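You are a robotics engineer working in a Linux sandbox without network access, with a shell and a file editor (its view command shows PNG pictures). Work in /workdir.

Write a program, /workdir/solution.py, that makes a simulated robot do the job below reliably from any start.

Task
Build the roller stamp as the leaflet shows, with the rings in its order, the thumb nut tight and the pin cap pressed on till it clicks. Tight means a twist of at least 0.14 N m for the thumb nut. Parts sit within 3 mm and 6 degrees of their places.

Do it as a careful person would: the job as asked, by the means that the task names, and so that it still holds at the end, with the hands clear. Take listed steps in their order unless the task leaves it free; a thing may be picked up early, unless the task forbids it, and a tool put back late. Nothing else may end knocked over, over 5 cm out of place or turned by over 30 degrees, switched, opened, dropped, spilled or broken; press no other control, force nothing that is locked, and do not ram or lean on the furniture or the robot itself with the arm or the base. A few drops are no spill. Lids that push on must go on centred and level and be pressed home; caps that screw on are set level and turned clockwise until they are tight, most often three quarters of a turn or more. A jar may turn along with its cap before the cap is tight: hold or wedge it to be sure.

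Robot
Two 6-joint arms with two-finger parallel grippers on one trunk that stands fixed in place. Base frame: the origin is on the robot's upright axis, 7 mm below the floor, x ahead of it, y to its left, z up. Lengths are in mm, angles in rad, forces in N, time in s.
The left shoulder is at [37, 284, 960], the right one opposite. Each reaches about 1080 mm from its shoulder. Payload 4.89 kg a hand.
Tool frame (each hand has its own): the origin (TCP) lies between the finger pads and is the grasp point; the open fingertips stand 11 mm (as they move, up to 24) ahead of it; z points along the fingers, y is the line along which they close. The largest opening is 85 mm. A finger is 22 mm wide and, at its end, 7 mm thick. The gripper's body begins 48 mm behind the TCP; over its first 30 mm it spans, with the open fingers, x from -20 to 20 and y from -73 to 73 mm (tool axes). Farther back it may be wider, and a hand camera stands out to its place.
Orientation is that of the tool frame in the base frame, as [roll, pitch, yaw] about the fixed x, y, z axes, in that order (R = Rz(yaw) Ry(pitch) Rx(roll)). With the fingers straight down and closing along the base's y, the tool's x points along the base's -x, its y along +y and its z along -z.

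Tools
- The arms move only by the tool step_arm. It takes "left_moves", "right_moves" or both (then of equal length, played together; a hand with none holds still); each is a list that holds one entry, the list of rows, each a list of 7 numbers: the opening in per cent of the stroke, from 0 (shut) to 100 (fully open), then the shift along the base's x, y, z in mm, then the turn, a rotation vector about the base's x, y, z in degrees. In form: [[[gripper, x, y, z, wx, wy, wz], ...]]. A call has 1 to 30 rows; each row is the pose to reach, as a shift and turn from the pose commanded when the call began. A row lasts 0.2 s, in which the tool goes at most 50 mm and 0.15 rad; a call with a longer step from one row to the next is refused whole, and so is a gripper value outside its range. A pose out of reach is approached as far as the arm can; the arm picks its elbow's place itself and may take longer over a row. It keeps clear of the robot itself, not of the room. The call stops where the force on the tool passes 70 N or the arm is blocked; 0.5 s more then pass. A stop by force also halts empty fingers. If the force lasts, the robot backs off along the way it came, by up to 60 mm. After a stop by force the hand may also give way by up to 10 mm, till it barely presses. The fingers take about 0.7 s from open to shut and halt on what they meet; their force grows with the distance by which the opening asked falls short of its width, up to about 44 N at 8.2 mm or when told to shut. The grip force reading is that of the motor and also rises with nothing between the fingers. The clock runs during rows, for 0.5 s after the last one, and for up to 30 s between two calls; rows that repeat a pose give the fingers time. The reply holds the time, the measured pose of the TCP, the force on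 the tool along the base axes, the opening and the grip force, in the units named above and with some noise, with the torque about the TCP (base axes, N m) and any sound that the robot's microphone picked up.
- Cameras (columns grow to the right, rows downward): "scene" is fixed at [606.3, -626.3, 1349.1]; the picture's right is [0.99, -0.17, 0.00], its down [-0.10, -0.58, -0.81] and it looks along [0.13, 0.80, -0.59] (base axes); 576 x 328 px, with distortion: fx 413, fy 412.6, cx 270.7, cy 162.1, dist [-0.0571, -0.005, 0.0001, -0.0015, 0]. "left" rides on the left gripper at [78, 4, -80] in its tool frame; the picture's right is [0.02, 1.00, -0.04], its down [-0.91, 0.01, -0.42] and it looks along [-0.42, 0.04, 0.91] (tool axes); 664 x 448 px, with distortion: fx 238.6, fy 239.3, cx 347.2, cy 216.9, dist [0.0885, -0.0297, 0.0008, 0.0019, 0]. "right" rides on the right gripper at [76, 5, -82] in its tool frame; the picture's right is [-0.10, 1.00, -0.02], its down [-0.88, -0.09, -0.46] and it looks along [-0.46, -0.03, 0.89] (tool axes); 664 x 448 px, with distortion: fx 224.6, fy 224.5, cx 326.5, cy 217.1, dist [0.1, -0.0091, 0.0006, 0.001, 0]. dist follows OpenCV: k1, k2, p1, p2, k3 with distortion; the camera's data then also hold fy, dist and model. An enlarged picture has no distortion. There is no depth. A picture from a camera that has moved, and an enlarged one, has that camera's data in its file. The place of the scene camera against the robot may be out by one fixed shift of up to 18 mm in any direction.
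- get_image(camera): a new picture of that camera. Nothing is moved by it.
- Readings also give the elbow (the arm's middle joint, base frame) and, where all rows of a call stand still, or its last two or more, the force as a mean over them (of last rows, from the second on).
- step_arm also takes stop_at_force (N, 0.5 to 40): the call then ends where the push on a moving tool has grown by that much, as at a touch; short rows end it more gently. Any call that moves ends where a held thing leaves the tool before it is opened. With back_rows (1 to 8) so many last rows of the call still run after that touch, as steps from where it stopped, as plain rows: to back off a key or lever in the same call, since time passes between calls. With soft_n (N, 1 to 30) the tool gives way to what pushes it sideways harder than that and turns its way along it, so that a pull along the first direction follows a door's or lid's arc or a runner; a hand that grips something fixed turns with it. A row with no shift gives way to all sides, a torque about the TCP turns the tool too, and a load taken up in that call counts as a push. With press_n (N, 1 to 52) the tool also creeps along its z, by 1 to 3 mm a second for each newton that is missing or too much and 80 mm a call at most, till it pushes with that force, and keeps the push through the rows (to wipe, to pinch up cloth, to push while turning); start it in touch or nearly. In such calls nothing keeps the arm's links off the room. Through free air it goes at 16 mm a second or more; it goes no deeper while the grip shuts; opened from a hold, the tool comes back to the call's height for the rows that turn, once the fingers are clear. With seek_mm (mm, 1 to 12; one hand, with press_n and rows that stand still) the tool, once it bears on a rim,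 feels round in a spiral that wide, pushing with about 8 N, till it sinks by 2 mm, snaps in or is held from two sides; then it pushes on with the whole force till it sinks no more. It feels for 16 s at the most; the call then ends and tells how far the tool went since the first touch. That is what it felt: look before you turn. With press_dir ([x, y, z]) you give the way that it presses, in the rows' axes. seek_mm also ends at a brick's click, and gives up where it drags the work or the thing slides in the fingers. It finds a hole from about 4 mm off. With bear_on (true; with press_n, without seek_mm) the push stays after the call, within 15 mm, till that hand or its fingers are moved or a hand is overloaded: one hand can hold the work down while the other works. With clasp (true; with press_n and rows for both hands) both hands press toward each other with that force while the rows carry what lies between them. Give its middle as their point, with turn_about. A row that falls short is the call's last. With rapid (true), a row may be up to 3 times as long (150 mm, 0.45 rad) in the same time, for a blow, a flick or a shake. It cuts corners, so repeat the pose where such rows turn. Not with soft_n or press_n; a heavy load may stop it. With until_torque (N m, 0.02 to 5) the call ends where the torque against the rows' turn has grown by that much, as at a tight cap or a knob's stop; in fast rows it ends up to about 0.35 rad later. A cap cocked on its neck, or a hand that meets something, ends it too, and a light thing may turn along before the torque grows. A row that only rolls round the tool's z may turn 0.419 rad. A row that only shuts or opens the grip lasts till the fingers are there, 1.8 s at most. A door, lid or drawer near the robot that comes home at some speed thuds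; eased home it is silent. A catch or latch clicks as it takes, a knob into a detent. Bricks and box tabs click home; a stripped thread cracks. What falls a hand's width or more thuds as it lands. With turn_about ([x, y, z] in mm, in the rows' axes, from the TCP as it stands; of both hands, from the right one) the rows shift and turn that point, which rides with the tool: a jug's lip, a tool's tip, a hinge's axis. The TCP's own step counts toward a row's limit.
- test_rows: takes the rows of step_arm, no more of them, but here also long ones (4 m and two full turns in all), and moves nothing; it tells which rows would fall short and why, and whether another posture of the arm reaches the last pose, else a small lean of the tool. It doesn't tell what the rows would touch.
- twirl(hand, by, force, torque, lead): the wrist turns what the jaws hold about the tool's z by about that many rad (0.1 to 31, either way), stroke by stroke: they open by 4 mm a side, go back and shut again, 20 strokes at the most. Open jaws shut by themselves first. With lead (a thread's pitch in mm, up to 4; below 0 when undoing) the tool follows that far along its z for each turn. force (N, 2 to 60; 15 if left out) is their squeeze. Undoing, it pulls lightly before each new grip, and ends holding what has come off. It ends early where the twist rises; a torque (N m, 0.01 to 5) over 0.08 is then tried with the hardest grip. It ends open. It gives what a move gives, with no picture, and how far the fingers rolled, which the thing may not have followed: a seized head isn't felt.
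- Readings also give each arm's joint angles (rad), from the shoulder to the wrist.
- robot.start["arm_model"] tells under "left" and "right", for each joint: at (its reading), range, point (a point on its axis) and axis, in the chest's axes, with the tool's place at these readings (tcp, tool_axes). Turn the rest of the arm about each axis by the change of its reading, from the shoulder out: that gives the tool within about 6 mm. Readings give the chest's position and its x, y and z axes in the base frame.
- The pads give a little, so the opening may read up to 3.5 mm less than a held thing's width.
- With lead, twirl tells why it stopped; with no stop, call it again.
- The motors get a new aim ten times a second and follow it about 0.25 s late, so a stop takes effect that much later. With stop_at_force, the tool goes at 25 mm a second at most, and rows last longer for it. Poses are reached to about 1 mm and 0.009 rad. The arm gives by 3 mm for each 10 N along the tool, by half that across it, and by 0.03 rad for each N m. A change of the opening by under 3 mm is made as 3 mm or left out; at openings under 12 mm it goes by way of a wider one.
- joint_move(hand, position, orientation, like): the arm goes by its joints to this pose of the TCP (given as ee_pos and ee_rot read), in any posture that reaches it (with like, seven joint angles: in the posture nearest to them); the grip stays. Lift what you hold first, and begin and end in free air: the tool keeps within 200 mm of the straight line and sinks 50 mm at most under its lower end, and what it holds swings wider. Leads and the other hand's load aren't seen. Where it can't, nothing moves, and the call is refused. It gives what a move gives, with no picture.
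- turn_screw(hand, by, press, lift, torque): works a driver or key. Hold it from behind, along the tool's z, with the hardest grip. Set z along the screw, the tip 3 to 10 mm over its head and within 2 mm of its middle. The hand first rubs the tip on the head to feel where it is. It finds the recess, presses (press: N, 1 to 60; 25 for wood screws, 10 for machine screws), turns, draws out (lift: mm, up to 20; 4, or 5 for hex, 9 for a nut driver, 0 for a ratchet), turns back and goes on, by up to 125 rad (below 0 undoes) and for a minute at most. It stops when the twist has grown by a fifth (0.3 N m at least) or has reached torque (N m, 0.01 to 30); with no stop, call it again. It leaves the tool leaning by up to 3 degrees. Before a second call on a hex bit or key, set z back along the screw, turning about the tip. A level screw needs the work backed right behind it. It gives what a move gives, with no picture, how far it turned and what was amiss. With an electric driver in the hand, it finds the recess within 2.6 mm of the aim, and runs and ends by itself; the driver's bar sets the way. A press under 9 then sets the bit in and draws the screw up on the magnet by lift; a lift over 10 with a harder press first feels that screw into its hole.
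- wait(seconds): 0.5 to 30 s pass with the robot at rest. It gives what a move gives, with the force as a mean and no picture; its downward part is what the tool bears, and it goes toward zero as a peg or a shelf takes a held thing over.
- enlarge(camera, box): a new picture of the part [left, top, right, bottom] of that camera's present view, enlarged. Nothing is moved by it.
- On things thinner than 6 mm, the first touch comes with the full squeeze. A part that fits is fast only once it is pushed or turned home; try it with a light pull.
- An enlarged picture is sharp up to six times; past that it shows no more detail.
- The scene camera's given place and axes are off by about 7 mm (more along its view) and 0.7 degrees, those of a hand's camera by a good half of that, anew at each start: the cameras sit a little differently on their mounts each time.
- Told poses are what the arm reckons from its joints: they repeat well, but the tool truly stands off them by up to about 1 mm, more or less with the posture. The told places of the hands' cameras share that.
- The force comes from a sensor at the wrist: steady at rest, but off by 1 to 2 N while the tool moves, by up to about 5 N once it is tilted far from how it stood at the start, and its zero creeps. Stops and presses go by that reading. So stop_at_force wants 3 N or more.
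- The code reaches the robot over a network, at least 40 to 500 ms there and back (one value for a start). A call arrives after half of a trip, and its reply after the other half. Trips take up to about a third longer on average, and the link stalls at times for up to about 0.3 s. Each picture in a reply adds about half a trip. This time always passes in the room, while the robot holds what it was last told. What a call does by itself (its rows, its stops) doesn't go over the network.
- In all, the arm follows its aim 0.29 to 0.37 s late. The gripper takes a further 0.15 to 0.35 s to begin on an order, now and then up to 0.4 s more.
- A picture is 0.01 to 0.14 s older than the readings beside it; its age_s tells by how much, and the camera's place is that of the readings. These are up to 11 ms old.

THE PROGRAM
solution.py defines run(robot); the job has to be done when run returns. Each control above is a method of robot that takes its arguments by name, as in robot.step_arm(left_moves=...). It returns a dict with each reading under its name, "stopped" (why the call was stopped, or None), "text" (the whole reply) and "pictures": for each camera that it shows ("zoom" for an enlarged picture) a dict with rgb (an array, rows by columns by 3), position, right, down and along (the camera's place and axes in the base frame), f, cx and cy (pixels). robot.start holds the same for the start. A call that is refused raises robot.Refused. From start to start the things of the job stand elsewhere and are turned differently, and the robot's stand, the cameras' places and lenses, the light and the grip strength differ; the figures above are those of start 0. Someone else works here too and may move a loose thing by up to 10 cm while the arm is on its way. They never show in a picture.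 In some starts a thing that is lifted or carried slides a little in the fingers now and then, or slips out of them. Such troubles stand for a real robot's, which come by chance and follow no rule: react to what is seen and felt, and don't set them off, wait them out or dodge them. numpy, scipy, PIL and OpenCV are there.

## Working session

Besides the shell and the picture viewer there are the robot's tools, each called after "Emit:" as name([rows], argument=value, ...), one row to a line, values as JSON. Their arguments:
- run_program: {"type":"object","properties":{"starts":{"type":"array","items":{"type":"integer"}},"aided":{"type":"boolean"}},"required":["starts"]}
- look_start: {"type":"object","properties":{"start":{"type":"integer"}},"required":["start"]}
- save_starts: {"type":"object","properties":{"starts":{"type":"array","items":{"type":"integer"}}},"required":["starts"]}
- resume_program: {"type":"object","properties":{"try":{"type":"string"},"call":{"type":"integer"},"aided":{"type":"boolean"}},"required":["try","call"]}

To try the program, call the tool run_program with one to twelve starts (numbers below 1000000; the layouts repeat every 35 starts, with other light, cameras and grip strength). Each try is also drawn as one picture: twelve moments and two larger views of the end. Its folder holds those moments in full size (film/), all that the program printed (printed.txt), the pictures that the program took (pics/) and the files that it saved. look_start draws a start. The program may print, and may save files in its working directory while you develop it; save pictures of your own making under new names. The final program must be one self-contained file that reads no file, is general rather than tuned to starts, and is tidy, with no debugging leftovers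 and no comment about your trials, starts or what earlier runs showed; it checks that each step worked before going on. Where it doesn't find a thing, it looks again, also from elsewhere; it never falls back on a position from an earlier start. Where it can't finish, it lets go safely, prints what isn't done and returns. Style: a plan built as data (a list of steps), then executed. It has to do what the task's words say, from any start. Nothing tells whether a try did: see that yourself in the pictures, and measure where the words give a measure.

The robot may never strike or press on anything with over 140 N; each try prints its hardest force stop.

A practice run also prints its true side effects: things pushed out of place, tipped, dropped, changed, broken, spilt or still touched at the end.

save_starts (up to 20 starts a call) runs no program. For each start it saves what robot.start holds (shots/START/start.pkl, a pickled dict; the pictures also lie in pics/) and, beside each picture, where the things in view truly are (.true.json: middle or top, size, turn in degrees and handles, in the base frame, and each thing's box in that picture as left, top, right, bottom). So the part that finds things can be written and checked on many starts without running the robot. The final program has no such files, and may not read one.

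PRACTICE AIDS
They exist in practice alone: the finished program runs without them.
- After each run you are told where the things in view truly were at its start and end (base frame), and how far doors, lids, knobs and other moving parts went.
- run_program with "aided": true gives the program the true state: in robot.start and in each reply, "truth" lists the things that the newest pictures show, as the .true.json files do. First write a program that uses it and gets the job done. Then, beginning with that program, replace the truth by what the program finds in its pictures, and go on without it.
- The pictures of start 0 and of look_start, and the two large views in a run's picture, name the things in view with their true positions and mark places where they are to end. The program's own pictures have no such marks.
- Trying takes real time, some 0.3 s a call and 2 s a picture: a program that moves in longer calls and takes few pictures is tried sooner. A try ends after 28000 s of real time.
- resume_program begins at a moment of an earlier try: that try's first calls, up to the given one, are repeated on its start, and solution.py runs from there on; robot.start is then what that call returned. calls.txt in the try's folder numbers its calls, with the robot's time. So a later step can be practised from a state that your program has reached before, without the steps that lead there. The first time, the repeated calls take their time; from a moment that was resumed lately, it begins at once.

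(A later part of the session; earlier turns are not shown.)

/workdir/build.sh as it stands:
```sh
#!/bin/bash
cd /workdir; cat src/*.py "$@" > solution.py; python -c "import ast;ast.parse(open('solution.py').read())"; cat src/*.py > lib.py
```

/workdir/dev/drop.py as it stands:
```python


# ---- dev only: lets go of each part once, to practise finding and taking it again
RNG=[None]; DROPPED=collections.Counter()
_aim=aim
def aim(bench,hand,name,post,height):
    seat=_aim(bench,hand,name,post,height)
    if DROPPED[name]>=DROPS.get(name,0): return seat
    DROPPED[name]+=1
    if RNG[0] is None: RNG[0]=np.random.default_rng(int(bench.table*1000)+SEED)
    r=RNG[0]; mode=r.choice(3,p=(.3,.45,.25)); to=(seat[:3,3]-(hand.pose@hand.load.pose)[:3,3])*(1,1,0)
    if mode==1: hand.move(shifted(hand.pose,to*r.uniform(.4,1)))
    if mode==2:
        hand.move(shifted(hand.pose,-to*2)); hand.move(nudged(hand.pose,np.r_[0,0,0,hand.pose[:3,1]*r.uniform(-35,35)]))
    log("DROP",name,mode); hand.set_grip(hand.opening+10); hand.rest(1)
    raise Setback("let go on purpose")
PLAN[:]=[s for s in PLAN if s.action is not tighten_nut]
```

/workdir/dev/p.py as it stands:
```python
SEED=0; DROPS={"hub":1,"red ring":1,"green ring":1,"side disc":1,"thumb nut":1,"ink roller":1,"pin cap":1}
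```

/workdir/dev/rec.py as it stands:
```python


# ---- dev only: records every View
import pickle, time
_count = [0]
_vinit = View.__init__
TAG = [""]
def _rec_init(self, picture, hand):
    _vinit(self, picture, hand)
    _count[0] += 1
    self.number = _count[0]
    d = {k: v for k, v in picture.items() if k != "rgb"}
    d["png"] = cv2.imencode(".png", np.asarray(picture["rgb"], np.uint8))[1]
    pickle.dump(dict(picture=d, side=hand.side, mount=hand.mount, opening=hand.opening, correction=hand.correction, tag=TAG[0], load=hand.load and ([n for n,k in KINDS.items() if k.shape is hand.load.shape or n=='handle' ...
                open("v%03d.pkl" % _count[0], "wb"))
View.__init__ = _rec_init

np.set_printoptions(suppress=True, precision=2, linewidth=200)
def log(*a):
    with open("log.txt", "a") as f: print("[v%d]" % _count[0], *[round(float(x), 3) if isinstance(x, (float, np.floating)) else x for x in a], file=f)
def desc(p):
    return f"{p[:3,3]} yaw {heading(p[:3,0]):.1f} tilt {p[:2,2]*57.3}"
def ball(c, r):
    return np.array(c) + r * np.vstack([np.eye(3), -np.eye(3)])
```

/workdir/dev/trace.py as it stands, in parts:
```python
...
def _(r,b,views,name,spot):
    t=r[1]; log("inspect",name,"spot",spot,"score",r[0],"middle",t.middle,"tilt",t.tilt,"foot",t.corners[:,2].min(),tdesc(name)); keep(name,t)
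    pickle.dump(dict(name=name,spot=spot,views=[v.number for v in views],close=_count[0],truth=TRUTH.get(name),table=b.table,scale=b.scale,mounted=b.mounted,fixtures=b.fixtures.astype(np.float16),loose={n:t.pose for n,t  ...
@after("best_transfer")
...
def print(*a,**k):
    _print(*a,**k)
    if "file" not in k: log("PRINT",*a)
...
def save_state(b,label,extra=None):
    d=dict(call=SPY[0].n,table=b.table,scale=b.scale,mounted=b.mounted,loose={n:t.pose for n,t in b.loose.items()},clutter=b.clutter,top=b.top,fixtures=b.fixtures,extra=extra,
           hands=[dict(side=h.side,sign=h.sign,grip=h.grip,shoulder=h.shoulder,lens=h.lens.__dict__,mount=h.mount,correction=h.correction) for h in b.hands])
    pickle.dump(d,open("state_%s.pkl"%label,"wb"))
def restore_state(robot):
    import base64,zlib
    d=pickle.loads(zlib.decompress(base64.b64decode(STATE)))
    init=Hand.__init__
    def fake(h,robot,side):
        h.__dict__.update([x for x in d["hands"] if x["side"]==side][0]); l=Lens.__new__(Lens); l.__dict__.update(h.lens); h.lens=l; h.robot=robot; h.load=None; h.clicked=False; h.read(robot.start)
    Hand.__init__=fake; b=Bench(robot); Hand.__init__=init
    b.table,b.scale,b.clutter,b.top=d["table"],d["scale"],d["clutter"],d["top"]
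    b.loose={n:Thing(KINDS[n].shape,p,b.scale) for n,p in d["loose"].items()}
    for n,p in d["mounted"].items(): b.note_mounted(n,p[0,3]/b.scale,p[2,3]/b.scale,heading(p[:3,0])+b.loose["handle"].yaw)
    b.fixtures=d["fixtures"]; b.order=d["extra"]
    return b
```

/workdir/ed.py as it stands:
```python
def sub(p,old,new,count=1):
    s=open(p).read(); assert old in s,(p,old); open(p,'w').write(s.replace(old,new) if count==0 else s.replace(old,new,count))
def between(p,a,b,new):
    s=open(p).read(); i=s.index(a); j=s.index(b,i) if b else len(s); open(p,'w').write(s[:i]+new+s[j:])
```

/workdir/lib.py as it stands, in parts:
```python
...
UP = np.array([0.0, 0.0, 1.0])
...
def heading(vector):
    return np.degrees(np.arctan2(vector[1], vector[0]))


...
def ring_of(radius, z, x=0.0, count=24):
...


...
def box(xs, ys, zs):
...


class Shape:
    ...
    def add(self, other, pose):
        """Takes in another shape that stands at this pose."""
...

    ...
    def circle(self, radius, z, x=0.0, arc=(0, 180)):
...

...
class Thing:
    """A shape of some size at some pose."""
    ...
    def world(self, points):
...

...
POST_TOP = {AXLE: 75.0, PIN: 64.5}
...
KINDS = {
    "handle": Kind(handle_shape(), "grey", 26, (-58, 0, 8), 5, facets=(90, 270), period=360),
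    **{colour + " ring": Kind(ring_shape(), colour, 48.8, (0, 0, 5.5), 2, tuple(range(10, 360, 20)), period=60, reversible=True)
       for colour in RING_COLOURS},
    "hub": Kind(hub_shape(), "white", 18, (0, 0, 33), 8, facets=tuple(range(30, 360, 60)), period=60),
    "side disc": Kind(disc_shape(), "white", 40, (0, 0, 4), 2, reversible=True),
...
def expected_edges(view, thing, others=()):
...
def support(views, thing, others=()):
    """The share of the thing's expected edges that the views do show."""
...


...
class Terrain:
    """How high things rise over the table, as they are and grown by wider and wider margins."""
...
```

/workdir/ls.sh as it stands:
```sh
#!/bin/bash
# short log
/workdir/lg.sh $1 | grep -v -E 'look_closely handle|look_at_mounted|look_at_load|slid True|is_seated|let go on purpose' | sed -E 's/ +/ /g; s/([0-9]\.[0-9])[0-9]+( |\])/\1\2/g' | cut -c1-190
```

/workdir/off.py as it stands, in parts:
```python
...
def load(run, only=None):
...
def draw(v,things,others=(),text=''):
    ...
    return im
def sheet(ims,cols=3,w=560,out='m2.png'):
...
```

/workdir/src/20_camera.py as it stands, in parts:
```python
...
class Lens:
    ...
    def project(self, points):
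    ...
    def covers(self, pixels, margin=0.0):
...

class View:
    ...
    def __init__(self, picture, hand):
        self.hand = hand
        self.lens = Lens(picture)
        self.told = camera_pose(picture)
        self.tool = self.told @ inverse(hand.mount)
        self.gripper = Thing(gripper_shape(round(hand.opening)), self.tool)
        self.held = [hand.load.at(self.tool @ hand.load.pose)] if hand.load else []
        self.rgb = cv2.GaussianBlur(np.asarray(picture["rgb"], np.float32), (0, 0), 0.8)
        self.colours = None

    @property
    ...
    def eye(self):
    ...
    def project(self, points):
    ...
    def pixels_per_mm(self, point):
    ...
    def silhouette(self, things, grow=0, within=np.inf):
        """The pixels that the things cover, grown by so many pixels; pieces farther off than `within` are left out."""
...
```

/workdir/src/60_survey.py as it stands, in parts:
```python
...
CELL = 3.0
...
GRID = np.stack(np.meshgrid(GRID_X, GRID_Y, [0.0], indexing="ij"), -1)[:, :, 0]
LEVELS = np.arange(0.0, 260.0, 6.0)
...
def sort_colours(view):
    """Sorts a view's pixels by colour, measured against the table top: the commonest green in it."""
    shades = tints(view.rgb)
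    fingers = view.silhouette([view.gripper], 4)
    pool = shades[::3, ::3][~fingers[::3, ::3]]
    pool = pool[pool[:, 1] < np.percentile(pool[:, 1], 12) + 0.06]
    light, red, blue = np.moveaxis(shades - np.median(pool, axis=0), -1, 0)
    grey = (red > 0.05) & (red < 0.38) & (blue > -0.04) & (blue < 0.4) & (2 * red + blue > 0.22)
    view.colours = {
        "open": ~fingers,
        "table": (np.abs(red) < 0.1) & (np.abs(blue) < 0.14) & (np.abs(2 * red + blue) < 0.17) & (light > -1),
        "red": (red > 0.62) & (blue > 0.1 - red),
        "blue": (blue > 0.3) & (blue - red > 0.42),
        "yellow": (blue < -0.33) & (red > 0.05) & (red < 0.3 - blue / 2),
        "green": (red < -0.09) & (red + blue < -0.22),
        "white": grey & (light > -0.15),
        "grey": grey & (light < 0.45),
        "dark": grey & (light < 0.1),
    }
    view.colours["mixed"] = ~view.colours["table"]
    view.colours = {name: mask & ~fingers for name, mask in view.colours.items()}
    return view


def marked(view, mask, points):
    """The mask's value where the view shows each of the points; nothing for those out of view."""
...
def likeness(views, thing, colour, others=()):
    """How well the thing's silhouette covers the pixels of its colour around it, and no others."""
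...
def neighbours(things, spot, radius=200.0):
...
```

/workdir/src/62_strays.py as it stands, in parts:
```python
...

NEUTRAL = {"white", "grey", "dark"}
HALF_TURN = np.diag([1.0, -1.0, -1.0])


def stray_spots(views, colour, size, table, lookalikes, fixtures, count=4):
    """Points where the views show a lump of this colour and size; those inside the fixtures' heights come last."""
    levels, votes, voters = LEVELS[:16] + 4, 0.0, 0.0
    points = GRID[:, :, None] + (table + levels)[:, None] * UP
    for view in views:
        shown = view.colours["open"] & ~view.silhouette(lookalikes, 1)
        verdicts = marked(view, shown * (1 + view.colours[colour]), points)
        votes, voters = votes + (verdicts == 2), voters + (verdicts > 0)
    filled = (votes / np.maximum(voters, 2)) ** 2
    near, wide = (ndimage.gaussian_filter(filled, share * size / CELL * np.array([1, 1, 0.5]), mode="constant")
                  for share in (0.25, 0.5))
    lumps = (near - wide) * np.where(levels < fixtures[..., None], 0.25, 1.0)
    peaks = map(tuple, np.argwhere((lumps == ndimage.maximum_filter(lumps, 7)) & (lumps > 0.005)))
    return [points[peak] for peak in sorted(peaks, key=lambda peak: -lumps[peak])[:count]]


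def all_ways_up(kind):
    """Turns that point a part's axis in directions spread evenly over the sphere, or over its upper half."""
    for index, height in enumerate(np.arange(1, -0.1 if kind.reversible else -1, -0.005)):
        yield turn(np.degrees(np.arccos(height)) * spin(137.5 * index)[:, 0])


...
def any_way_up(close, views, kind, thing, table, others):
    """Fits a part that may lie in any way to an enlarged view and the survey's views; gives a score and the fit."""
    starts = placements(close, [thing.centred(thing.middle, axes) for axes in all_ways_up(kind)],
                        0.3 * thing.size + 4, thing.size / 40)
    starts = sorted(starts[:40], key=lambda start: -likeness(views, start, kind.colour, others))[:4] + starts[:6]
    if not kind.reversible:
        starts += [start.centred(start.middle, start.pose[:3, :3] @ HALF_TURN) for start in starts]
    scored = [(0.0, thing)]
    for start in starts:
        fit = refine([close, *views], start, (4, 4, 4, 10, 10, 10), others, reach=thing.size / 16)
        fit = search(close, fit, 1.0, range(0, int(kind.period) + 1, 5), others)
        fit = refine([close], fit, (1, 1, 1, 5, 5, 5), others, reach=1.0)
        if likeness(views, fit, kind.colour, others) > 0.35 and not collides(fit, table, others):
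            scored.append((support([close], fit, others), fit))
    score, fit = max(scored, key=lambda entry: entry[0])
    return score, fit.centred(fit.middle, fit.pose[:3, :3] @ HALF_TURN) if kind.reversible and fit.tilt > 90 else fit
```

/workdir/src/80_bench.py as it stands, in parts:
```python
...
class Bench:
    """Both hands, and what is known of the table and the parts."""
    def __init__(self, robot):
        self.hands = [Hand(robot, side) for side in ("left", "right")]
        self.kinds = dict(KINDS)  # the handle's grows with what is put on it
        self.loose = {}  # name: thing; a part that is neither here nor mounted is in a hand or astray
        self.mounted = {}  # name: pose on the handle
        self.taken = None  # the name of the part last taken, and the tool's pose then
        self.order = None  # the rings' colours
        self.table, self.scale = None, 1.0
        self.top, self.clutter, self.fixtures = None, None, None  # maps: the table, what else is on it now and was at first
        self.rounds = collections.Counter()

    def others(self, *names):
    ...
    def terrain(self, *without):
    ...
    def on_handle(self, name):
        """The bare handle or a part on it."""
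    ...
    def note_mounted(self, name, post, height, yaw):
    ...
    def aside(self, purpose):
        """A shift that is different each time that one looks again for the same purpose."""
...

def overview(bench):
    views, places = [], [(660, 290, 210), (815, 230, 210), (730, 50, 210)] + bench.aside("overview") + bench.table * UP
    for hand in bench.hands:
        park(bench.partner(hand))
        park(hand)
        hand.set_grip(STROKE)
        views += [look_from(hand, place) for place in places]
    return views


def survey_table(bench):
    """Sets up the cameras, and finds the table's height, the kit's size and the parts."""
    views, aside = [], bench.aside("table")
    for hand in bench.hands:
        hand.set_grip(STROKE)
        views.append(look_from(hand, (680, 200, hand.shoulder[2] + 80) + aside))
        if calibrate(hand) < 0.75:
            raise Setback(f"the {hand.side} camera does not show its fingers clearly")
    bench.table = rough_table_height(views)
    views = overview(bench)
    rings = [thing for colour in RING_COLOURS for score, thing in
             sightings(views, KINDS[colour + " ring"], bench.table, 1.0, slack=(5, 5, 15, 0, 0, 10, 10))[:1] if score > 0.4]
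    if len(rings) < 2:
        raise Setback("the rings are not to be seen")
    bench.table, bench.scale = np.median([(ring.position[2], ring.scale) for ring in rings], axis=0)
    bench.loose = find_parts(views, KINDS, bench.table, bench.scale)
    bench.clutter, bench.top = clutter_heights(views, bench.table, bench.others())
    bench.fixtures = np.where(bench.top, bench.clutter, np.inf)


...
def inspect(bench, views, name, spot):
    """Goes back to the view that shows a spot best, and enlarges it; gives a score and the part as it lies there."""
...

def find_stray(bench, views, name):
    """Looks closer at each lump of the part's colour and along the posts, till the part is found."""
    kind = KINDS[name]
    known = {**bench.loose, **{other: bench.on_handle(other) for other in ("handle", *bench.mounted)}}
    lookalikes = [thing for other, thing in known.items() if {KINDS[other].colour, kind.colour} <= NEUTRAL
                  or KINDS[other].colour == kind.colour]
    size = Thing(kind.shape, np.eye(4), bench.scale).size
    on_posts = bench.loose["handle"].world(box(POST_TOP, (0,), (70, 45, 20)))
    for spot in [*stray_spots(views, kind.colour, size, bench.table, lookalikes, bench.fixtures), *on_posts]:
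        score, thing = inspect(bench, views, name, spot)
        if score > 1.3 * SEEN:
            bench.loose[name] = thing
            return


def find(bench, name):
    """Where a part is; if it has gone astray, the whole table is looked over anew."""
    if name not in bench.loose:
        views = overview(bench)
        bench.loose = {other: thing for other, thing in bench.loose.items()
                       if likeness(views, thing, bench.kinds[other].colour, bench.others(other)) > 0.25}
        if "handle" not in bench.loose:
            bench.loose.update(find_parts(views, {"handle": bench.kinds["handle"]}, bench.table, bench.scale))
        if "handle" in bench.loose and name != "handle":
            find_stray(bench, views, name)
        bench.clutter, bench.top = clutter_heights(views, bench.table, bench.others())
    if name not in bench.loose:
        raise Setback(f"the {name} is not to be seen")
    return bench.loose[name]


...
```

```bash
cd /workdir && python - <<'E'
from ed import *
p='src/60_survey.py'
sub(p,'''    view.colours = {name: mask & ~fingers for name, mask in view.colours.items()}
''','''    view.colours = {name: mask & ~fingers for name, mask in view.colours.items()}
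    view.shades = {"white": np.clip(0.2 + light / 0.5, 0, 1), "dark": np.clip(-light / 0.65, 0, 1)}
''')
sub('src/20_camera.py','        self.colours = None\n','        self.colours, self.shades = None, None  # by name: which pixels have a colour, and how markedly\n')
p='src/62_strays.py'
sub(p,'NEUTRAL = {"white", "grey", "dark"}\n','')
between(p,'def stray_spots','def all_ways_up','''def stray_spots(views, colour, size, lookalikes, ground, fixtures, count=4):
    """Points where the views show a lump of this colour and size that is none of the lookalikes.

    Lumps that could rest on the ground, a map of heights, come before those in the air and those among the fixtures.
    """
    heights, votes, voters = ground.min() + LEVELS[:17] + 4, 0.0, 0.0
    points = GRID[:, :, None] + heights[:, None] * UP
    for view in views:
        shown = view.colours["open"] & ~view.silhouette(lookalikes, 1)
        votes = votes + marked(view, shown * view.colours[colour] * view.shades.get(colour, 1.0), points)
        voters = voters + marked(view, shown, points)
    filled = (votes / np.maximum(voters, 2)) ** 2
    near, wide = (ndimage.gaussian_filter(filled, share * size / CELL * np.array([1, 1, 0.5]), mode="constant")
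                  for share in (0.25, 0.5))
    resting = heights < ndimage.maximum_filter(ground, int(size / CELL))[..., None] + 0.6 * size + 6
    lumps = (near - wide) * np.where(resting & (heights > fixtures[..., None]), 1.0, 0.15)
    peaks = map(tuple, np.argwhere((lumps == ndimage.maximum_filter(lumps, 7)) & (lumps > 0.002)))
    return [points[peak] for peak in sorted(peaks, key=lambda peak: -lumps[peak])[:count]]


''')
p='src/80_bench.py'
between(p,'    lookalikes = [','        score, thing = inspect','''    lookalikes = [thing for other, thing in known.items() if KINDS[other].colour == kind.colour]
    size, ground = Thing(kind.shape, np.eye(4), bench.scale).size, Terrain(0 * bench.clutter, bench.table, bench.others())
    on_posts = bench.loose["handle"].world(box(POST_TOP, (0,), (70, 45, 20)))
    for spot in [*stray_spots(views, kind.colour, size, lookalikes, ground.layers[0], bench.fixtures), *on_posts]:
''')
sub(p,'np.where(bench.top, bench.clutter, np.inf)','np.where(bench.top, bench.table + bench.clutter, np.inf)')
sub('dev/trace.py','fixtures=b.fixtures.astype(np.float16)','fixtures=(b.fixtures-b.table).astype(np.float16)')
E
./build.sh dev/rec.py dev/trace.py
cat > t_stray.py <<'E'
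from off import *
import sys,time
def bench_of(d):
    b=Bench.__new__(Bench); b.kinds=dict(KINDS); b.mounted={}; b.scale=s=d['scale']; b.table=d['table']; b.loose={n:Thing(KINDS[n].shape,p,s) for n,p in d['loose'].items()}
    for n,p in d["mounted"].items(): b.note_mounted(n,p[0,3]/b.scale,p[2,3]/b.scale,heading(p[:3,0])+b.loose["handle"].yaw)
    b.fixtures=d['fixtures'].astype(float)+b.table; b.clutter=np.zeros(b.fixtures.shape); return b
def cases(runs):
    for run in runs:
        for f in sorted(glob.glob(run+'/stray_*.pkl')): yield run,pickle.load(open(f,'rb'))
if __name__=='__main__':
  mode=sys.argv[1]; seen=set()
  for run,d in cases(sys.argv[2:]):
    name=d['name']; c=np.array(d['truth']['centre']); b=bench_of(d); kind=KINDS[name]
    if mode=='spots':
        if (run,d['views'][0]) in seen: continue
        seen.add((run,d['views'][0]))
        views=[sort_colours(v) for v in load(run,lambda n,t:n in d['views'])[0]]; S=[]
        lib.inspect=lambda b,v,n,spot:(S.append(spot),(0,None))[1]
        find_stray(b,views,name); print(run[5:],d['close'],name,[int(np.linalg.norm(s-c)) for s in S[:-6]])
    else:
        V=load(run,lambda n,t:n in d['views']+[d['close']])[0]; views=[sort_colours(v) for v in V[:-1]]; close=V[-1]; t0=time.time()
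        lib.park=lambda h:None; b.partner=lambda h:None
        for v in views: v.hand.move=lambda *a,**k:None; v.hand.look_at=lambda p:close
        sc,t=inspect(b,views,name,d['spot']); o=neighbours(b.others(),t.middle)
        if sc or np.linalg.norm(d['spot']-c)<20: print(run[5:],d['close'],name,'score %.2f'%sc,'close %.2f wide %.2f like %.2f'%(support([close],t,o),support(views,t,o),likeness(views,t,kind.colour,o)),'err',(t.middle-c).round(1),'tilt %.0f'%t.tilt,d['truth'].get('tilt',0),'%.0fs'%(time.time()-t0),flush=True)
E
python t_stray.py spots runs/023_* > o1.txt & python t_stray.py fit runs/023_start5; wait; cat o1.txt
```

```text
023_start5 31 hub score 0.90 close 0.90 wide 0.71 like 0.91 err [0.2 0.4 0.2] tilt 0 0 8s
023_start5 52 red ring score 0.96 close 0.96 wide 0.71 like 0.86 err [-1.2  0.7  1.7] tilt 0 0 4s
023_start5 87 green ring score 0.97 close 0.97 wide 0.38 like 0.84 err [1.6 2.2 4. ] tilt 1 180 4s
023_start5 108 side disc score 0.78 close 0.78 wide 0.38 like 0.47 err [-223.4  112.9   80.7] tilt 63 0 2s
023_start5 118 side disc score 0.94 close 0.94 wide 0.48 like 0.84 err [0.3 0.8 4.9] tilt 1 0 3s
023_start5 128 side disc score 0.59 close 0.59 wide 0.68 like 0.46 err [122.6 180.8  81.8] tilt 88 0 2s
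023_start5 129 side disc score 0.93 close 0.93 wide 0.69 like 0.80 err [-0.4  0.1  0.9] tilt 1 0 3s
023_start5 150 thumb nut score 0.95 close 0.95 wide 0.64 like 0.84 err [ 0.3 -0.3  0.3] tilt 2 0 7s
023_start5 171 ink roller score 0.88 close 0.87 wide 0.49 like 0.75 err [2.  2.1 1.6] tilt 89 90 4s
023_start5 181 ink roller score 0.93 close 0.93 wide 0.56 like 0.79 err [1.6 0.3 1.2] tilt 89 90 4s
023_start5 191 ink roller score 0.90 close 0.90 wide 0.56 like 0.76 err [1.3 0.5 2.2] tilt 89 90 4s
023_start5 201 ink roller score 0.86 close 0.85 wide 0.57 like 0.79 err [ 1.7  0.7 -0.3] tilt 89 90 4s
023_start5 211 ink roller score 0.94 close 0.95 wide 0.60 like 0.79 err [1.5 0.5 1.4] tilt 89 90 4s
023_start5 221 ink roller score 0.90 close 0.90 wide 0.51 like 0.76 err [1.2 0.5 2.7] tilt 90 90 4s
023_start5 231 ink roller score 0.92 close 0.92 wide 0.43 like 0.76 err [1.2 1.  3.6] tilt 89 90 4s
023_start5 254 pin cap score 0.69 close 0.69 wide 0.55 like 0.38 err [81.3 40.3 70.9] tilt 92 90 4s
023_start5 263 pin cap score 0.86 close 0.86 wide 0.49 like 0.44 err [2.7 0.1 0.9] tilt 90 90 5s
023_start5 273 pin cap score 0.76 close 0.76 wide 0.59 like 0.45 err [ 1.5 -0.   2.4] tilt 90 90 5s
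023_start1 47 red ring [11, 358, 103, 384]
023_start1 58 red ring [11, 276, 117, 309]
023_start1 69 red ring [12, 355, 388, 400]
023_start1 97 green ring [11, 385, 417, 443]
023_start1 118 side disc [13, 378, 425, 339]
023_start1 139 thumb nut [3, 488, 527, 553]
023_start1 160 ink roller [10, 324, 88, 332]
023_start1 178 ink roller [10, 324, 289, 90]
023_start1 196 ink roller [10, 323, 295, 88]
023_start1 208 ink roller [10, 324, 332, 88]
023_start1 226 ink roller [10, 323, 295, 90]
023_start1 244 ink roller [6, 324, 295, 88]
023_start1 262 ink roller [9, 324, 332, 90]
023_start5 31 hub [282, 222, 281, 248]
023_start5 52 red ring [13, 655, 64, 682]
023_start5 87 green ring [10, 509, 102, 561]
023_start5 108 side disc [296, 6, 226, 183]
023_start5 118 side disc [296, 6, 226, 184]
023_start5 128 side disc [296, 6, 183, 270]
023_start5 150 thumb nut [4, 460, 464, 430]
023_start5 171 ink roller [4, 108, 46, 298]
023_start5 181 ink roller [4, 82, 103, 298]
023_start5 191 ink roller [4, 104, 298, 118]
023_start5 201 ink roller [4, 108, 446, 298]
023_start5 211 ink roller [4, 103, 298, 77]
023_start5 221 ink roller [4, 104, 298, 46]
023_start5 231 ink roller [4, 87, 446, 107]
023_start5 254 pin cap [3, 196, 263, 239]
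023_start5 263 pin cap [3, 194, 270, 203]
023_start5 273 pin cap [196, 3, 259, 56]
```

```bash
cd /workdir && python - <<'E'
from ed import *
p='src/62_strays.py'
between(p,'    near, wide = (ndimage','    peaks = ','''    resting = heights < ndimage.maximum_filter(ground, int(size / CELL))[..., None] + size + 6
    likely = resting & (heights > ndimage.maximum_filter(fixtures, 3)[..., None])
    blur = size / 4 / CELL * np.array([1, 1, 0.5])
    near, wide, credible = (ndimage.gaussian_filter(volume, sigma, mode="constant")
                            for volume, sigma in ((filled, blur), (filled, 2 * blur), (filled * likely, blur)))
    lumps = (near - wide) * (0.05 + credible / (near + 1e-6))
''')
sub(p,'(lumps > 0.002)','(lumps > 0.001)')
sub(p,'(1, 1, 1, 5, 5, 5), others','(5, 5, 5, 5, 5, 5), others')
E
./build.sh dev/rec.py dev/trace.py
python t_stray.py spots runs/023_* > o1.txt & python t_stray.py fit runs/023_start5; wait; grep -v '\[[0-9]\{1,2\},' o1.txt
python - <<'E'
from t_stray import *
ims=[]
for run,d in cases(['runs/023_start5']):
    if d['close'] in (31,263):
        V=load(run,lambda n,t:n in d['views']+[d['close']])[0]; ims+=[draw(V[i],[]) for i in (2,5,6)]
        if d['close']==31: fx=d['fixtures'].astype(float)
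V=load(run,lambda n,t:n in (264,275))[0]; ims+=[draw(v,[]) for v in V]
ims.append(cv2.applyColorMap(np.clip(fx*2.4,0,255).astype(np.uint8)[::-1,::-1],cv2.COLORMAP_JET))
sheet(ims,3,600)
E
```

```text
023_start5 31 hub score 0.90 close 0.90 wide 0.60 like 0.91 err [-0.7  0.5  1.7] tilt 0 0 8s
023_start5 52 red ring score 0.94 close 0.94 wide 0.69 like 0.86 err [-1.3  0.7  2. ] tilt 0 0 4s
023_start5 87 green ring score 0.98 close 0.98 wide 0.46 like 0.87 err [2.1 1.5 2.5] tilt 0 180 4s
023_start5 108 side disc score 0.79 close 0.79 wide 0.38 like 0.47 err [-223.3  112.8   81. ] tilt 63 0 2s
023_start5 118 side disc score 0.94 close 0.94 wide 0.57 like 0.84 err [ 1.5 -0.   2.3] tilt 1 0 3s
023_start5 128 side disc score 0.59 close 0.59 wide 0.67 like 0.46 err [122.7 180.8  81.8] tilt 88 0 2s
023_start5 129 side disc score 0.92 close 0.92 wide 0.67 like 0.81 err [-0.6  0.1  1.3] tilt 0 0 3s
023_start5 150 thumb nut score 0.97 close 0.97 wide 0.48 like 0.80 err [ 1.7 -0.4 -2.1] tilt 2 0 7s
023_start5 171 ink roller score 0.87 close 0.86 wide 0.53 like 0.77 err [1.9 1.3 0.6] tilt 89 90 4s
023_start5 181 ink roller score 0.93 close 0.93 wide 0.55 like 0.79 err [1.5 0.5 1.5] tilt 89 90 4s
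023_start5 191 ink roller score 0.91 close 0.91 wide 0.54 like 0.75 err [1.2 0.4 2.6] tilt 89 90 4s
023_start5 201 ink roller score 0.86 close 0.85 wide 0.54 like 0.79 err [1.7 1.1 0.1] tilt 89 90 4s
023_start5 211 ink roller score 0.95 close 0.95 wide 0.60 like 0.79 err [1.4 0.6 1.6] tilt 89 90 4s
023_start5 221 ink roller score 0.89 close 0.89 wide 0.51 like 0.75 err [1.2 0.5 2.7] tilt 90 90 4s
023_start5 231 ink roller score 0.93 close 0.93 wide 0.47 like 0.77 err [1.6 0.6 2.1] tilt 89 90 4s
023_start5 254 pin cap score 0.69 close 0.69 wide 0.49 like 0.35 err [79.5 40.3 65.4] tilt 93 90 5s
023_start5 263 pin cap score 0.87 close 0.87 wide 0.48 like 0.45 err [ 4.  -1.  -1.2] tilt 90 90 5s
023_start5 273 pin cap score 0.75 close 0.75 wide 0.60 like 0.44 err [ 1.8 -0.1  2.1] tilt 90 90 5s
023_start5 31 hub [242, 216, 160, 7]
023_start5 273 pin cap [196, 3, 259, 481]
```

View /workdir/m2.png

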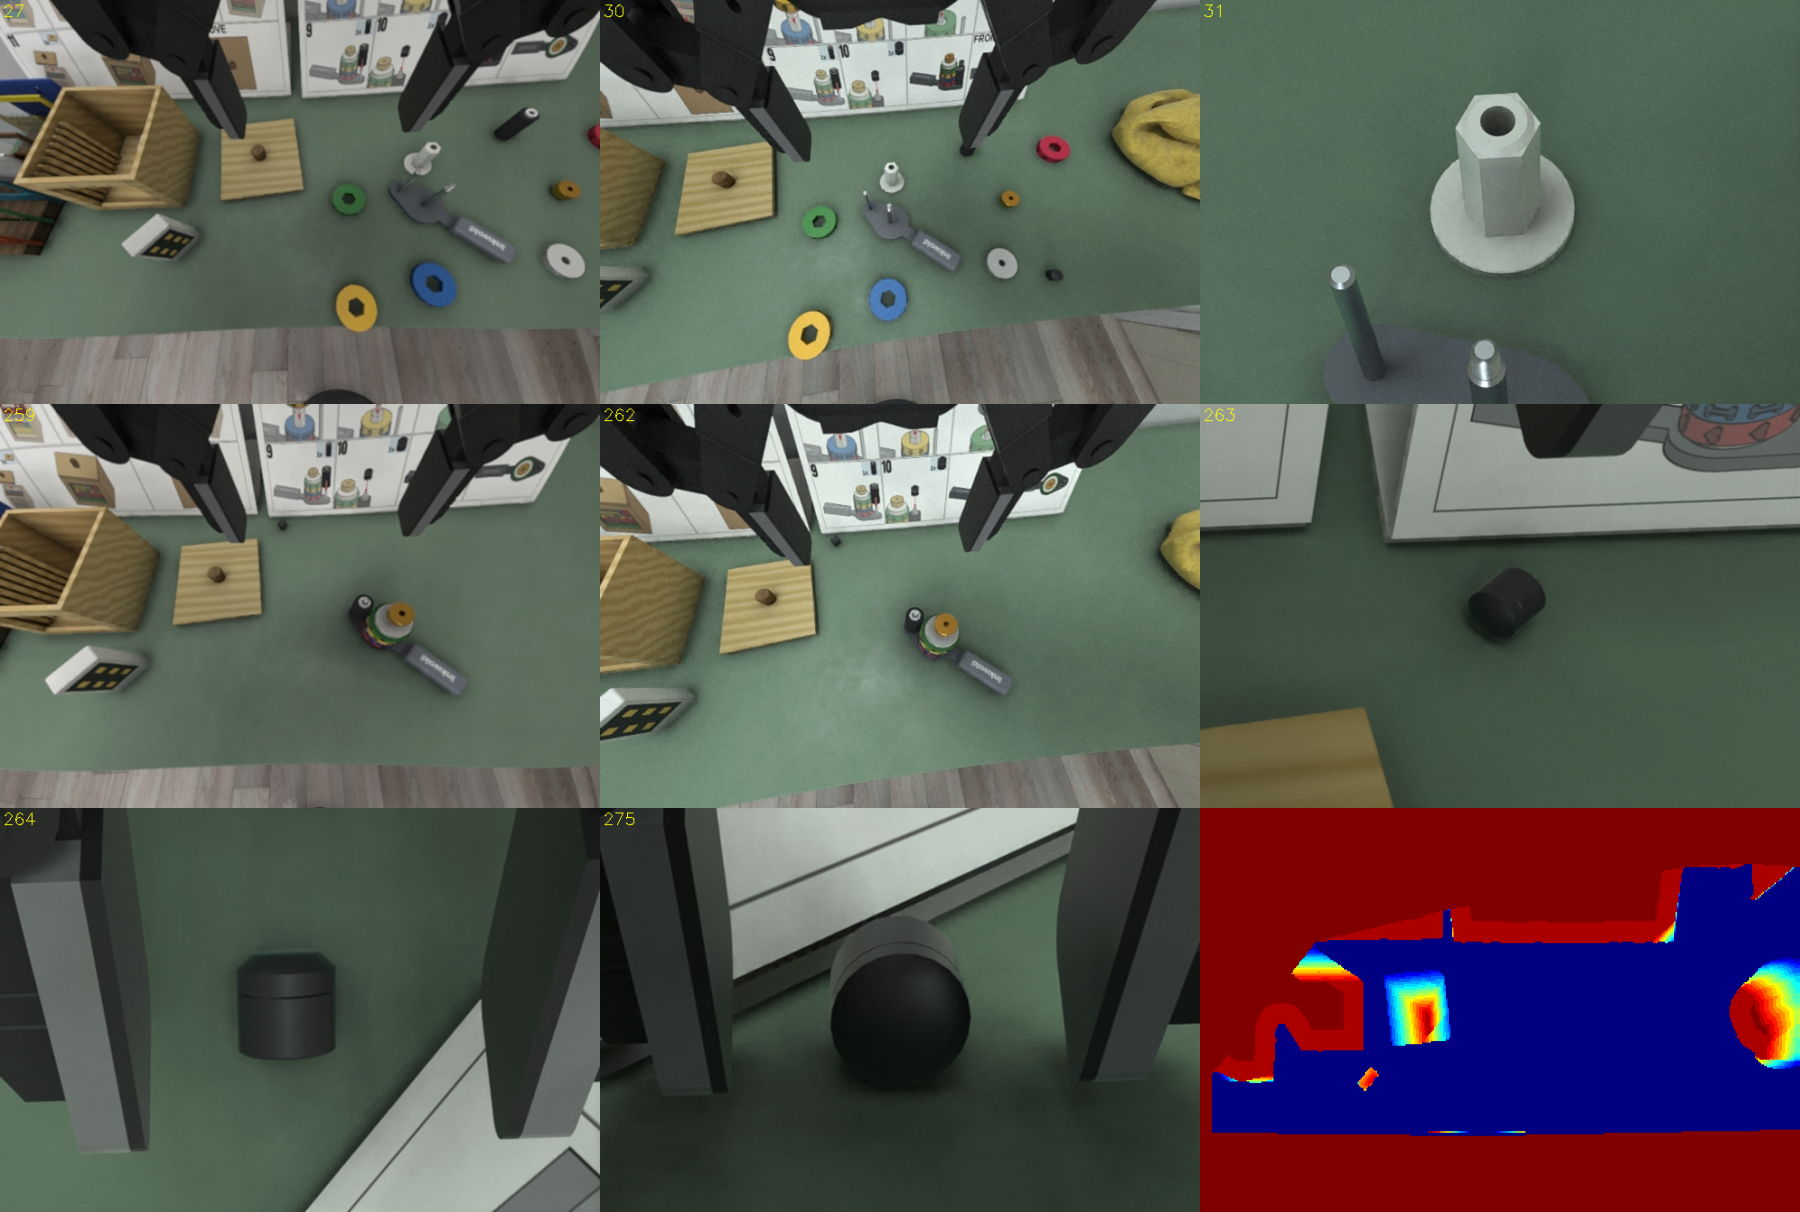

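```bash
cd /workdir && python - <<'E'
from ed import *
p='src/62_strays.py'
between(p,'def stray_spots','def all_ways_up','''def coloured_space(views, points, colour, masked):
    """For each point, how well the views agree that it has this colour; they have no say where they show a masked thing."""
    votes, voters = 0.0, 0.0
    for view in views:
        shown = view.colours["open"] & ~view.silhouette(masked, 1)
        votes = votes + marked(view, shown * view.colours[colour] * view.shades.get(colour, 1.0), points)
        voters = voters + marked(view, shown, points)
    return (votes / np.maximum(voters, 2)) ** 2


def lumps(points, filled, credible, size, count=4):
    """The points at which a lump of this size is filled, the most credible first."""
    blur = size / 4 / (points[1, 1, 1] - points[0, 0, 0])
    near, wide, believed = (ndimage.gaussian_filter(volume, sigma, mode="constant")
                            for volume, sigma in ((filled, blur), (filled, 2 * blur), (credible, blur)))
    weights = (near - wide) * (0.02 + (believed / (near + 1e-6)) ** 2)
    peaks = map(tuple, np.argwhere((weights == ndimage.maximum_filter(weights, 7)) & (weights > 0)))
    return [points[peak] for peak in sorted(peaks, key=lambda peak: -weights[peak])[:count]]


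''')
p='src/80_bench.py'
between(p,'def find_stray','def find(','''def stray_spots(bench, views, name):
    """Where a part may have gone: lumps of its colour that are new and rest on something, and then the posts."""
    colour, size = KINDS[name].colour, Thing(KINDS[name].shape, np.eye(4), bench.scale).size
    known = {**bench.loose, **{other: bench.on_handle(other) for other in bench.mounted}}
    points = GRID[:, :, None] + (bench.table + 4 + LEVELS[:17, None]) * UP
    filled = coloured_space(views, points, colour, [thing for other, thing in known.items() if KINDS[other].colour == colour])
    before = ndimage.maximum_filter(coloured_space(bench.first_views, points, colour, bench.first_places), 3)
    ground = ndimage.maximum_filter(bench.terrain().layers[0], int(size / CELL)) * bench.top
    credible = np.maximum(filled - 1.5 * before, 0) * (points[..., 2] < ground[..., None] + size + 6)
    return [*lumps(points, filled, credible, size), *bench.loose["handle"].world(box(POST_TOP, (0,), (70, 45, 20)))]


def find_stray(bench, views, name):
    """Looks closer at each spot where the part may be, till it shows beyond doubt; else the best match counts."""
    best = 0.3
    for spot in stray_spots(bench, views, name):
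        score, thing = inspect(bench, views, name, spot)
        if score > best:
            best, found = score, thing
        if best > 0.45:
            break
    if best > 0.3:
        bench.loose[name] = found


''')
sub(p,'''        self.top, self.clutter, self.fixtures = None, None, None  # maps: the table, what else is on it now and was at first
''','''        self.top, self.clutter = None, None  # maps of the table and of what else stands on it
        self.first_views, self.first_places = None, None
''')
sub(p,'''    bench.fixtures = np.where(bench.top, bench.table + bench.clutter, np.inf)
''','''    bench.first_views, bench.first_places = views, bench.others()
''')
sub(p,'def overview(bench):','def overview(bench, purpose):')
sub(p,'bench.aside("overview")','bench.aside(purpose)')
sub(p,'views = overview(bench)\n    rings','views = overview(bench, "parts")\n    rings')
sub(p,'views = overview(bench)','views = overview(bench, name)')
p='dev/trace.py'
sub(p,'fixtures=(b.fixtures-b.table).astype(np.float16),','')
sub(p,'fixtures=b.fixtures,','')
sub(p,'b.fixtures=d["fixtures"]; ','b.first_views=[]; b.first_places=[]; ')
p='t_stray.py'
sub(p,"def bench_of(d):","def bench_of(d,run=None):")
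sub(p,"b.fixtures=d['fixtures'].astype(float)+b.table; b.clutter=np.zeros(b.fixtures.shape); return b","""if run:
        f=pickle.load(open(run+'/state_1.pkl','rb')); b.clutter,b.top=f['clutter'],f['top']; b.first_places=[Thing(KINDS[n].shape,p,s) for n,p in f['loose'].items()]
        b.first_views=[sort_colours(v) for v in load(run,lambda n,t:7<=n<=12)[0]]
    return b""")
sub(p,"b=bench_of(d)","b=bench_of(d,run)")
E
./build.sh dev/rec.py dev/trace.py
python t_stray.py spots runs/023_start1 > o1.txt & python t_stray.py spots runs/023_start5 > o2.txt; wait; cat o1.txt o2.txt | wc -l; grep -v '\[[0-9]\{1,2\},' o1.txt o2.txt
python - <<'E'
from t_stray import *
ims=[]
for run,d in cases(['runs/023_start5']):
    if d['close'] in (263,):
        V=load(run,lambda n,t:n in d['views'])[0]
        for v in V:
            sort_colours(v); p=v.project(np.array(d['truth']['centre'])).astype(int)
            if not v.lens.covers(p,20): continue
            sl=np.s_[p[1]-15:p[1]+15,p[0]-20:p[0]+20]
            a=cv2.resize(v.raw[sl][...,::-1]*2,(320,240),interpolation=0); m=np.dstack([v.colours['dark'],v.colours['table'],~v.colours['open']])[sl].astype(np.uint8)*255
            ims.append(np.vstack([a,cv2.resize(m,(320,240),interpolation=0)]))
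sheet(ims,6,260)
E
```

```text
30
o2.txt:023_start5 273 pin cap [196, 3, 259, 74]
```

View /workdir/m2.png

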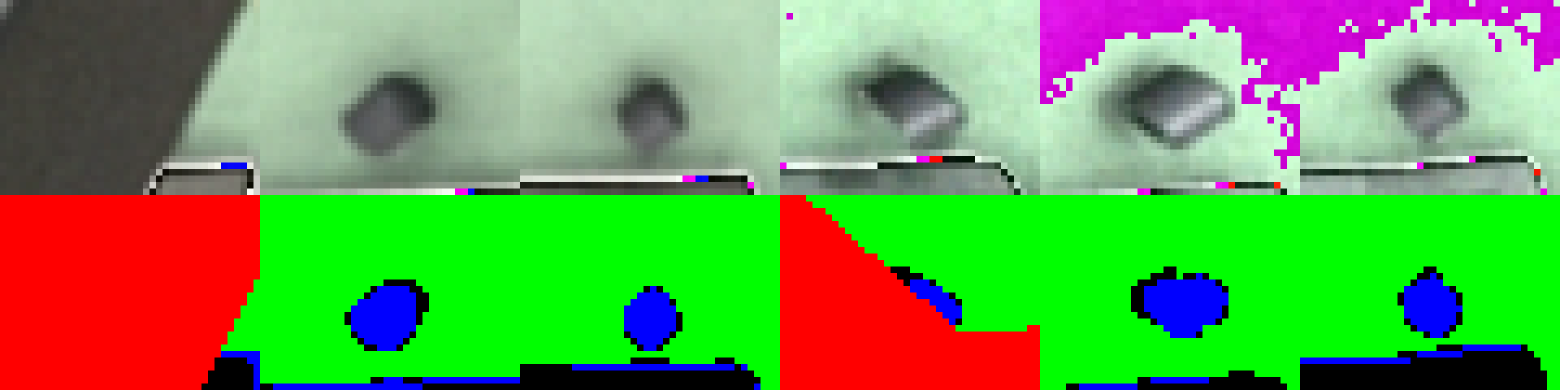

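```bash
cd /workdir
cat src/62_strays.py | sed -n 28,70p; sed -n '/^def inspect/,/^def look_at_mounted/p' src/80_bench.py
```

```text
def all_ways_up(kind):
    """Turns that point a part's axis in directions spread evenly over the sphere, or over its upper half."""
    for index, height in enumerate(np.arange(1, -0.1 if kind.reversible else -1, -0.005)):
        yield turn(np.degrees(np.arccos(height)) * spin(137.5 * index)[:, 0])


def collides(thing, table, others):
    """Whether the thing would have to lie partly inside the table or inside one of the others."""
    points = thing.middle + 0.8 * (thing.surface - thing.middle)
    return thing.corners[:, 2].min() < table - 4 or any(other.contains(points).mean() > 0.15 for other in others)


def any_way_up(close, views, kind, thing, table, others):
    """Fits a part that may lie in any way to an enlarged view and the survey's views; gives a score and the fit."""
    starts = placements(close, [thing.centred(thing.middle, axes) for axes in all_ways_up(kind)],
                        0.3 * thing.size + 4, thing.size / 40)
    starts = sorted(starts[:40], key=lambda start: -likeness(views, start, kind.colour, others))[:4] + starts[:6]
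    if not kind.reversible:
        starts += [start.centred(start.middle, start.pose[:3, :3] @ HALF_TURN) for start in starts]
    scored = [(0.0, thing)]
    for start in starts:
        fit = refine([close, *views], start, (4, 4, 4, 10, 10, 10), others, reach=thing.size / 16)
        fit = search(close, fit, 1.0, range(0, int(kind.period) + 1, 5), others)
        fit = refine([close], fit, (5, 5, 5, 5, 5, 5), others, reach=1.0)
        if likeness(views, fit, kind.colour, others) > 0.35 and not collides(fit, table, others):
            scored.append((support([close], fit, others), fit))
    score, fit = max(scored, key=lambda entry: entry[0])
    return score, fit.centred(fit.middle, fit.pose[:3, :3] @ HALF_TURN) if kind.reversible and fit.tilt > 90 else fit
def inspect(bench, views, name, spot):
    """Goes back to the view that shows a spot best, and enlarges it; gives a score and the part as it lies there."""
    thing = Thing(KINDS[name].shape, np.eye(4), bench.scale).centred(spot, np.eye(3))
    others = neighbours(bench.others(), spot)

    def drawback(view):
        hidden = [other.hides(thing.surface, view.eye, 0.0) for other in others]
        hidden.append(~marked(view, view.colours["open"], thing.surface))
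        return abs(np.linalg.norm(swing(UP, view.eye - spot)) - 28) + 60 * np.any(hidden, axis=0).mean()

    views = sorted(views, key=drawback)[:4]
    hand = views[0].hand
    park(bench.partner(hand))
    hand.move(views[0].tool, within=10.0)
    close = hand.look_at(surroundings(thing.corners, thing.size / 2))
    return any_way_up(close, views, KINDS[name], thing, bench.table, others)


def stray_spots(bench, views, name):
    """Where a part may have gone: lumps of its colour that are new and rest on something, and then the posts."""
    colour, size = KINDS[name].colour, Thing(KINDS[name].shape, np.eye(4), bench.scale).size
    known = {**bench.loose, **{other: bench.on_handle(other) for other in bench.mounted}}
    points = GRID[:, :, None] + (bench.table + 4 + LEVELS[:17, None]) * UP
    filled = coloured_space(views, points, colour, [thing for other, thing in known.items() if KINDS[other].colour == colour])
    before = ndimage.maximum_filter(coloured_space(bench.first_views, points, colour, bench.first_places), 3)
    ground = ndimage.maximum_filter(bench.terrain().layers[0], int(size / CELL)) * bench.top
    credible = np.maximum(filled - 1.5 * before, 0) * (points[..., 2] < ground[..., None] + size + 6)
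    return [*lumps(points, filled, credible, size), *bench.loose["handle"].world(box(POST_TOP, (0,), (70, 45, 20)))]


def find_stray(bench, views, name):
    """Looks closer at each spot where the part may be, till it shows beyond doubt; else the best match counts."""
    best = 0.3
    for spot in stray_spots(bench, views, name):
        score, thing = inspect(bench, views, name, spot)
        if score > best:
            best, found = score, thing
        if best > 0.45:
            break
    if best > 0.3:
        bench.loose[name] = found


def find(bench, name):
    """Where a part is; if it has gone astray, the whole table is looked over anew."""
    if name not in bench.loose:
        views = overview(bench, name)
        bench.loose = {other: thing for other, thing in bench.loose.items()
                       if likeness(views, thing, bench.kinds[other].colour, bench.others(other)) > 0.25}
        if "handle" not in bench.loose:
            bench.loose.update(find_parts(views, {"handle": bench.kinds["handle"]}, bench.table, bench.scale))
        if "handle" in bench.loose and name != "handle":
            find_stray(bench, views, name)
        bench.clutter, bench.top = clutter_heights(views, bench.table, bench.others())
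    if name not in bench.loose:
        raise Setback(f"the {name} is not to be seen")
    return bench.loose[name]


# looking from close by


def look_closely(bench, hand, name, radius=12.0):
    """Brings a loose part's pose up to date from where the hand is."""
    thing, kind = bench.loose.pop(name), bench.kinds[name]
    others = neighbours(bench.others(), thing.position)
    view = hand.look_at(surroundings(thing.corners, radius))
    if name == "handle":
        thing = thing.at(pose_of((*thing.position[:2], bench.table), spin(thing.yaw)))
    span = {0: 0, 60: 30, 360: 10}[kind.period]
    starts = [thing, search(view, thing, radius, np.arange(-span, span + 1, 2), others)]
    thing, shown = best_fit(view, starts, (3, 3, 1.5, 4, 4, 5) if thing.tilt > 1 else (3, 3, 0.7, 0, 0, 5), others)
    if shown < SEEN * (0.8 if name == "handle" else 1):
        raise Setback(f"the {name} is no longer where it was")
    bench.loose[name] = thing


def look_at_mounted(bench, hand, name, points=None, yaws=(0,), slack=(1, 1, 0.5, 0, 0, 3)):
```

```bash
cd /workdir && python - <<'E'
from off import *
run='runs/023_start5'; F=pickle.load(open(run+'/fits.pkl','rb')); ims=[]
for n in (264,274,277):
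    v=load(run,lambda m,t:m==n)[0][0]; f=[f for f in F if f[0]==n][-1]; t=Thing(KINDS[f[1]].shape,f[2],f[3])
    p=v.project(t.middle); r=int(13*v.pixels_per_mm(t.middle)); x0,y0=(p-r).astype(int); k=560/(2*r)
    im=cv2.warpAffine((255*(v.raw[...,::-1]/110.).clip(0,1)**.7).astype(np.uint8),np.array([[k,0,-k*x0],[0,k,-k*y0]]),(560,560),flags=cv2.INTER_CUBIC)
    for q in expected_edges(v,t).pixels: cv2.circle(im,tuple(((q-(x0,y0))*k).round().astype(int)),1,(255,0,255),-1)
    for q in v.project(t.world(ring_of(7.5,8.0,count=40))): cv2.circle(im,tuple(((q-(x0,y0))*k).round().astype(int)),1,(0,255,255),-1)
    ims.append(im[::-1,::-1])
sheet(ims,3,560)
E
```

```text
(no output)
```

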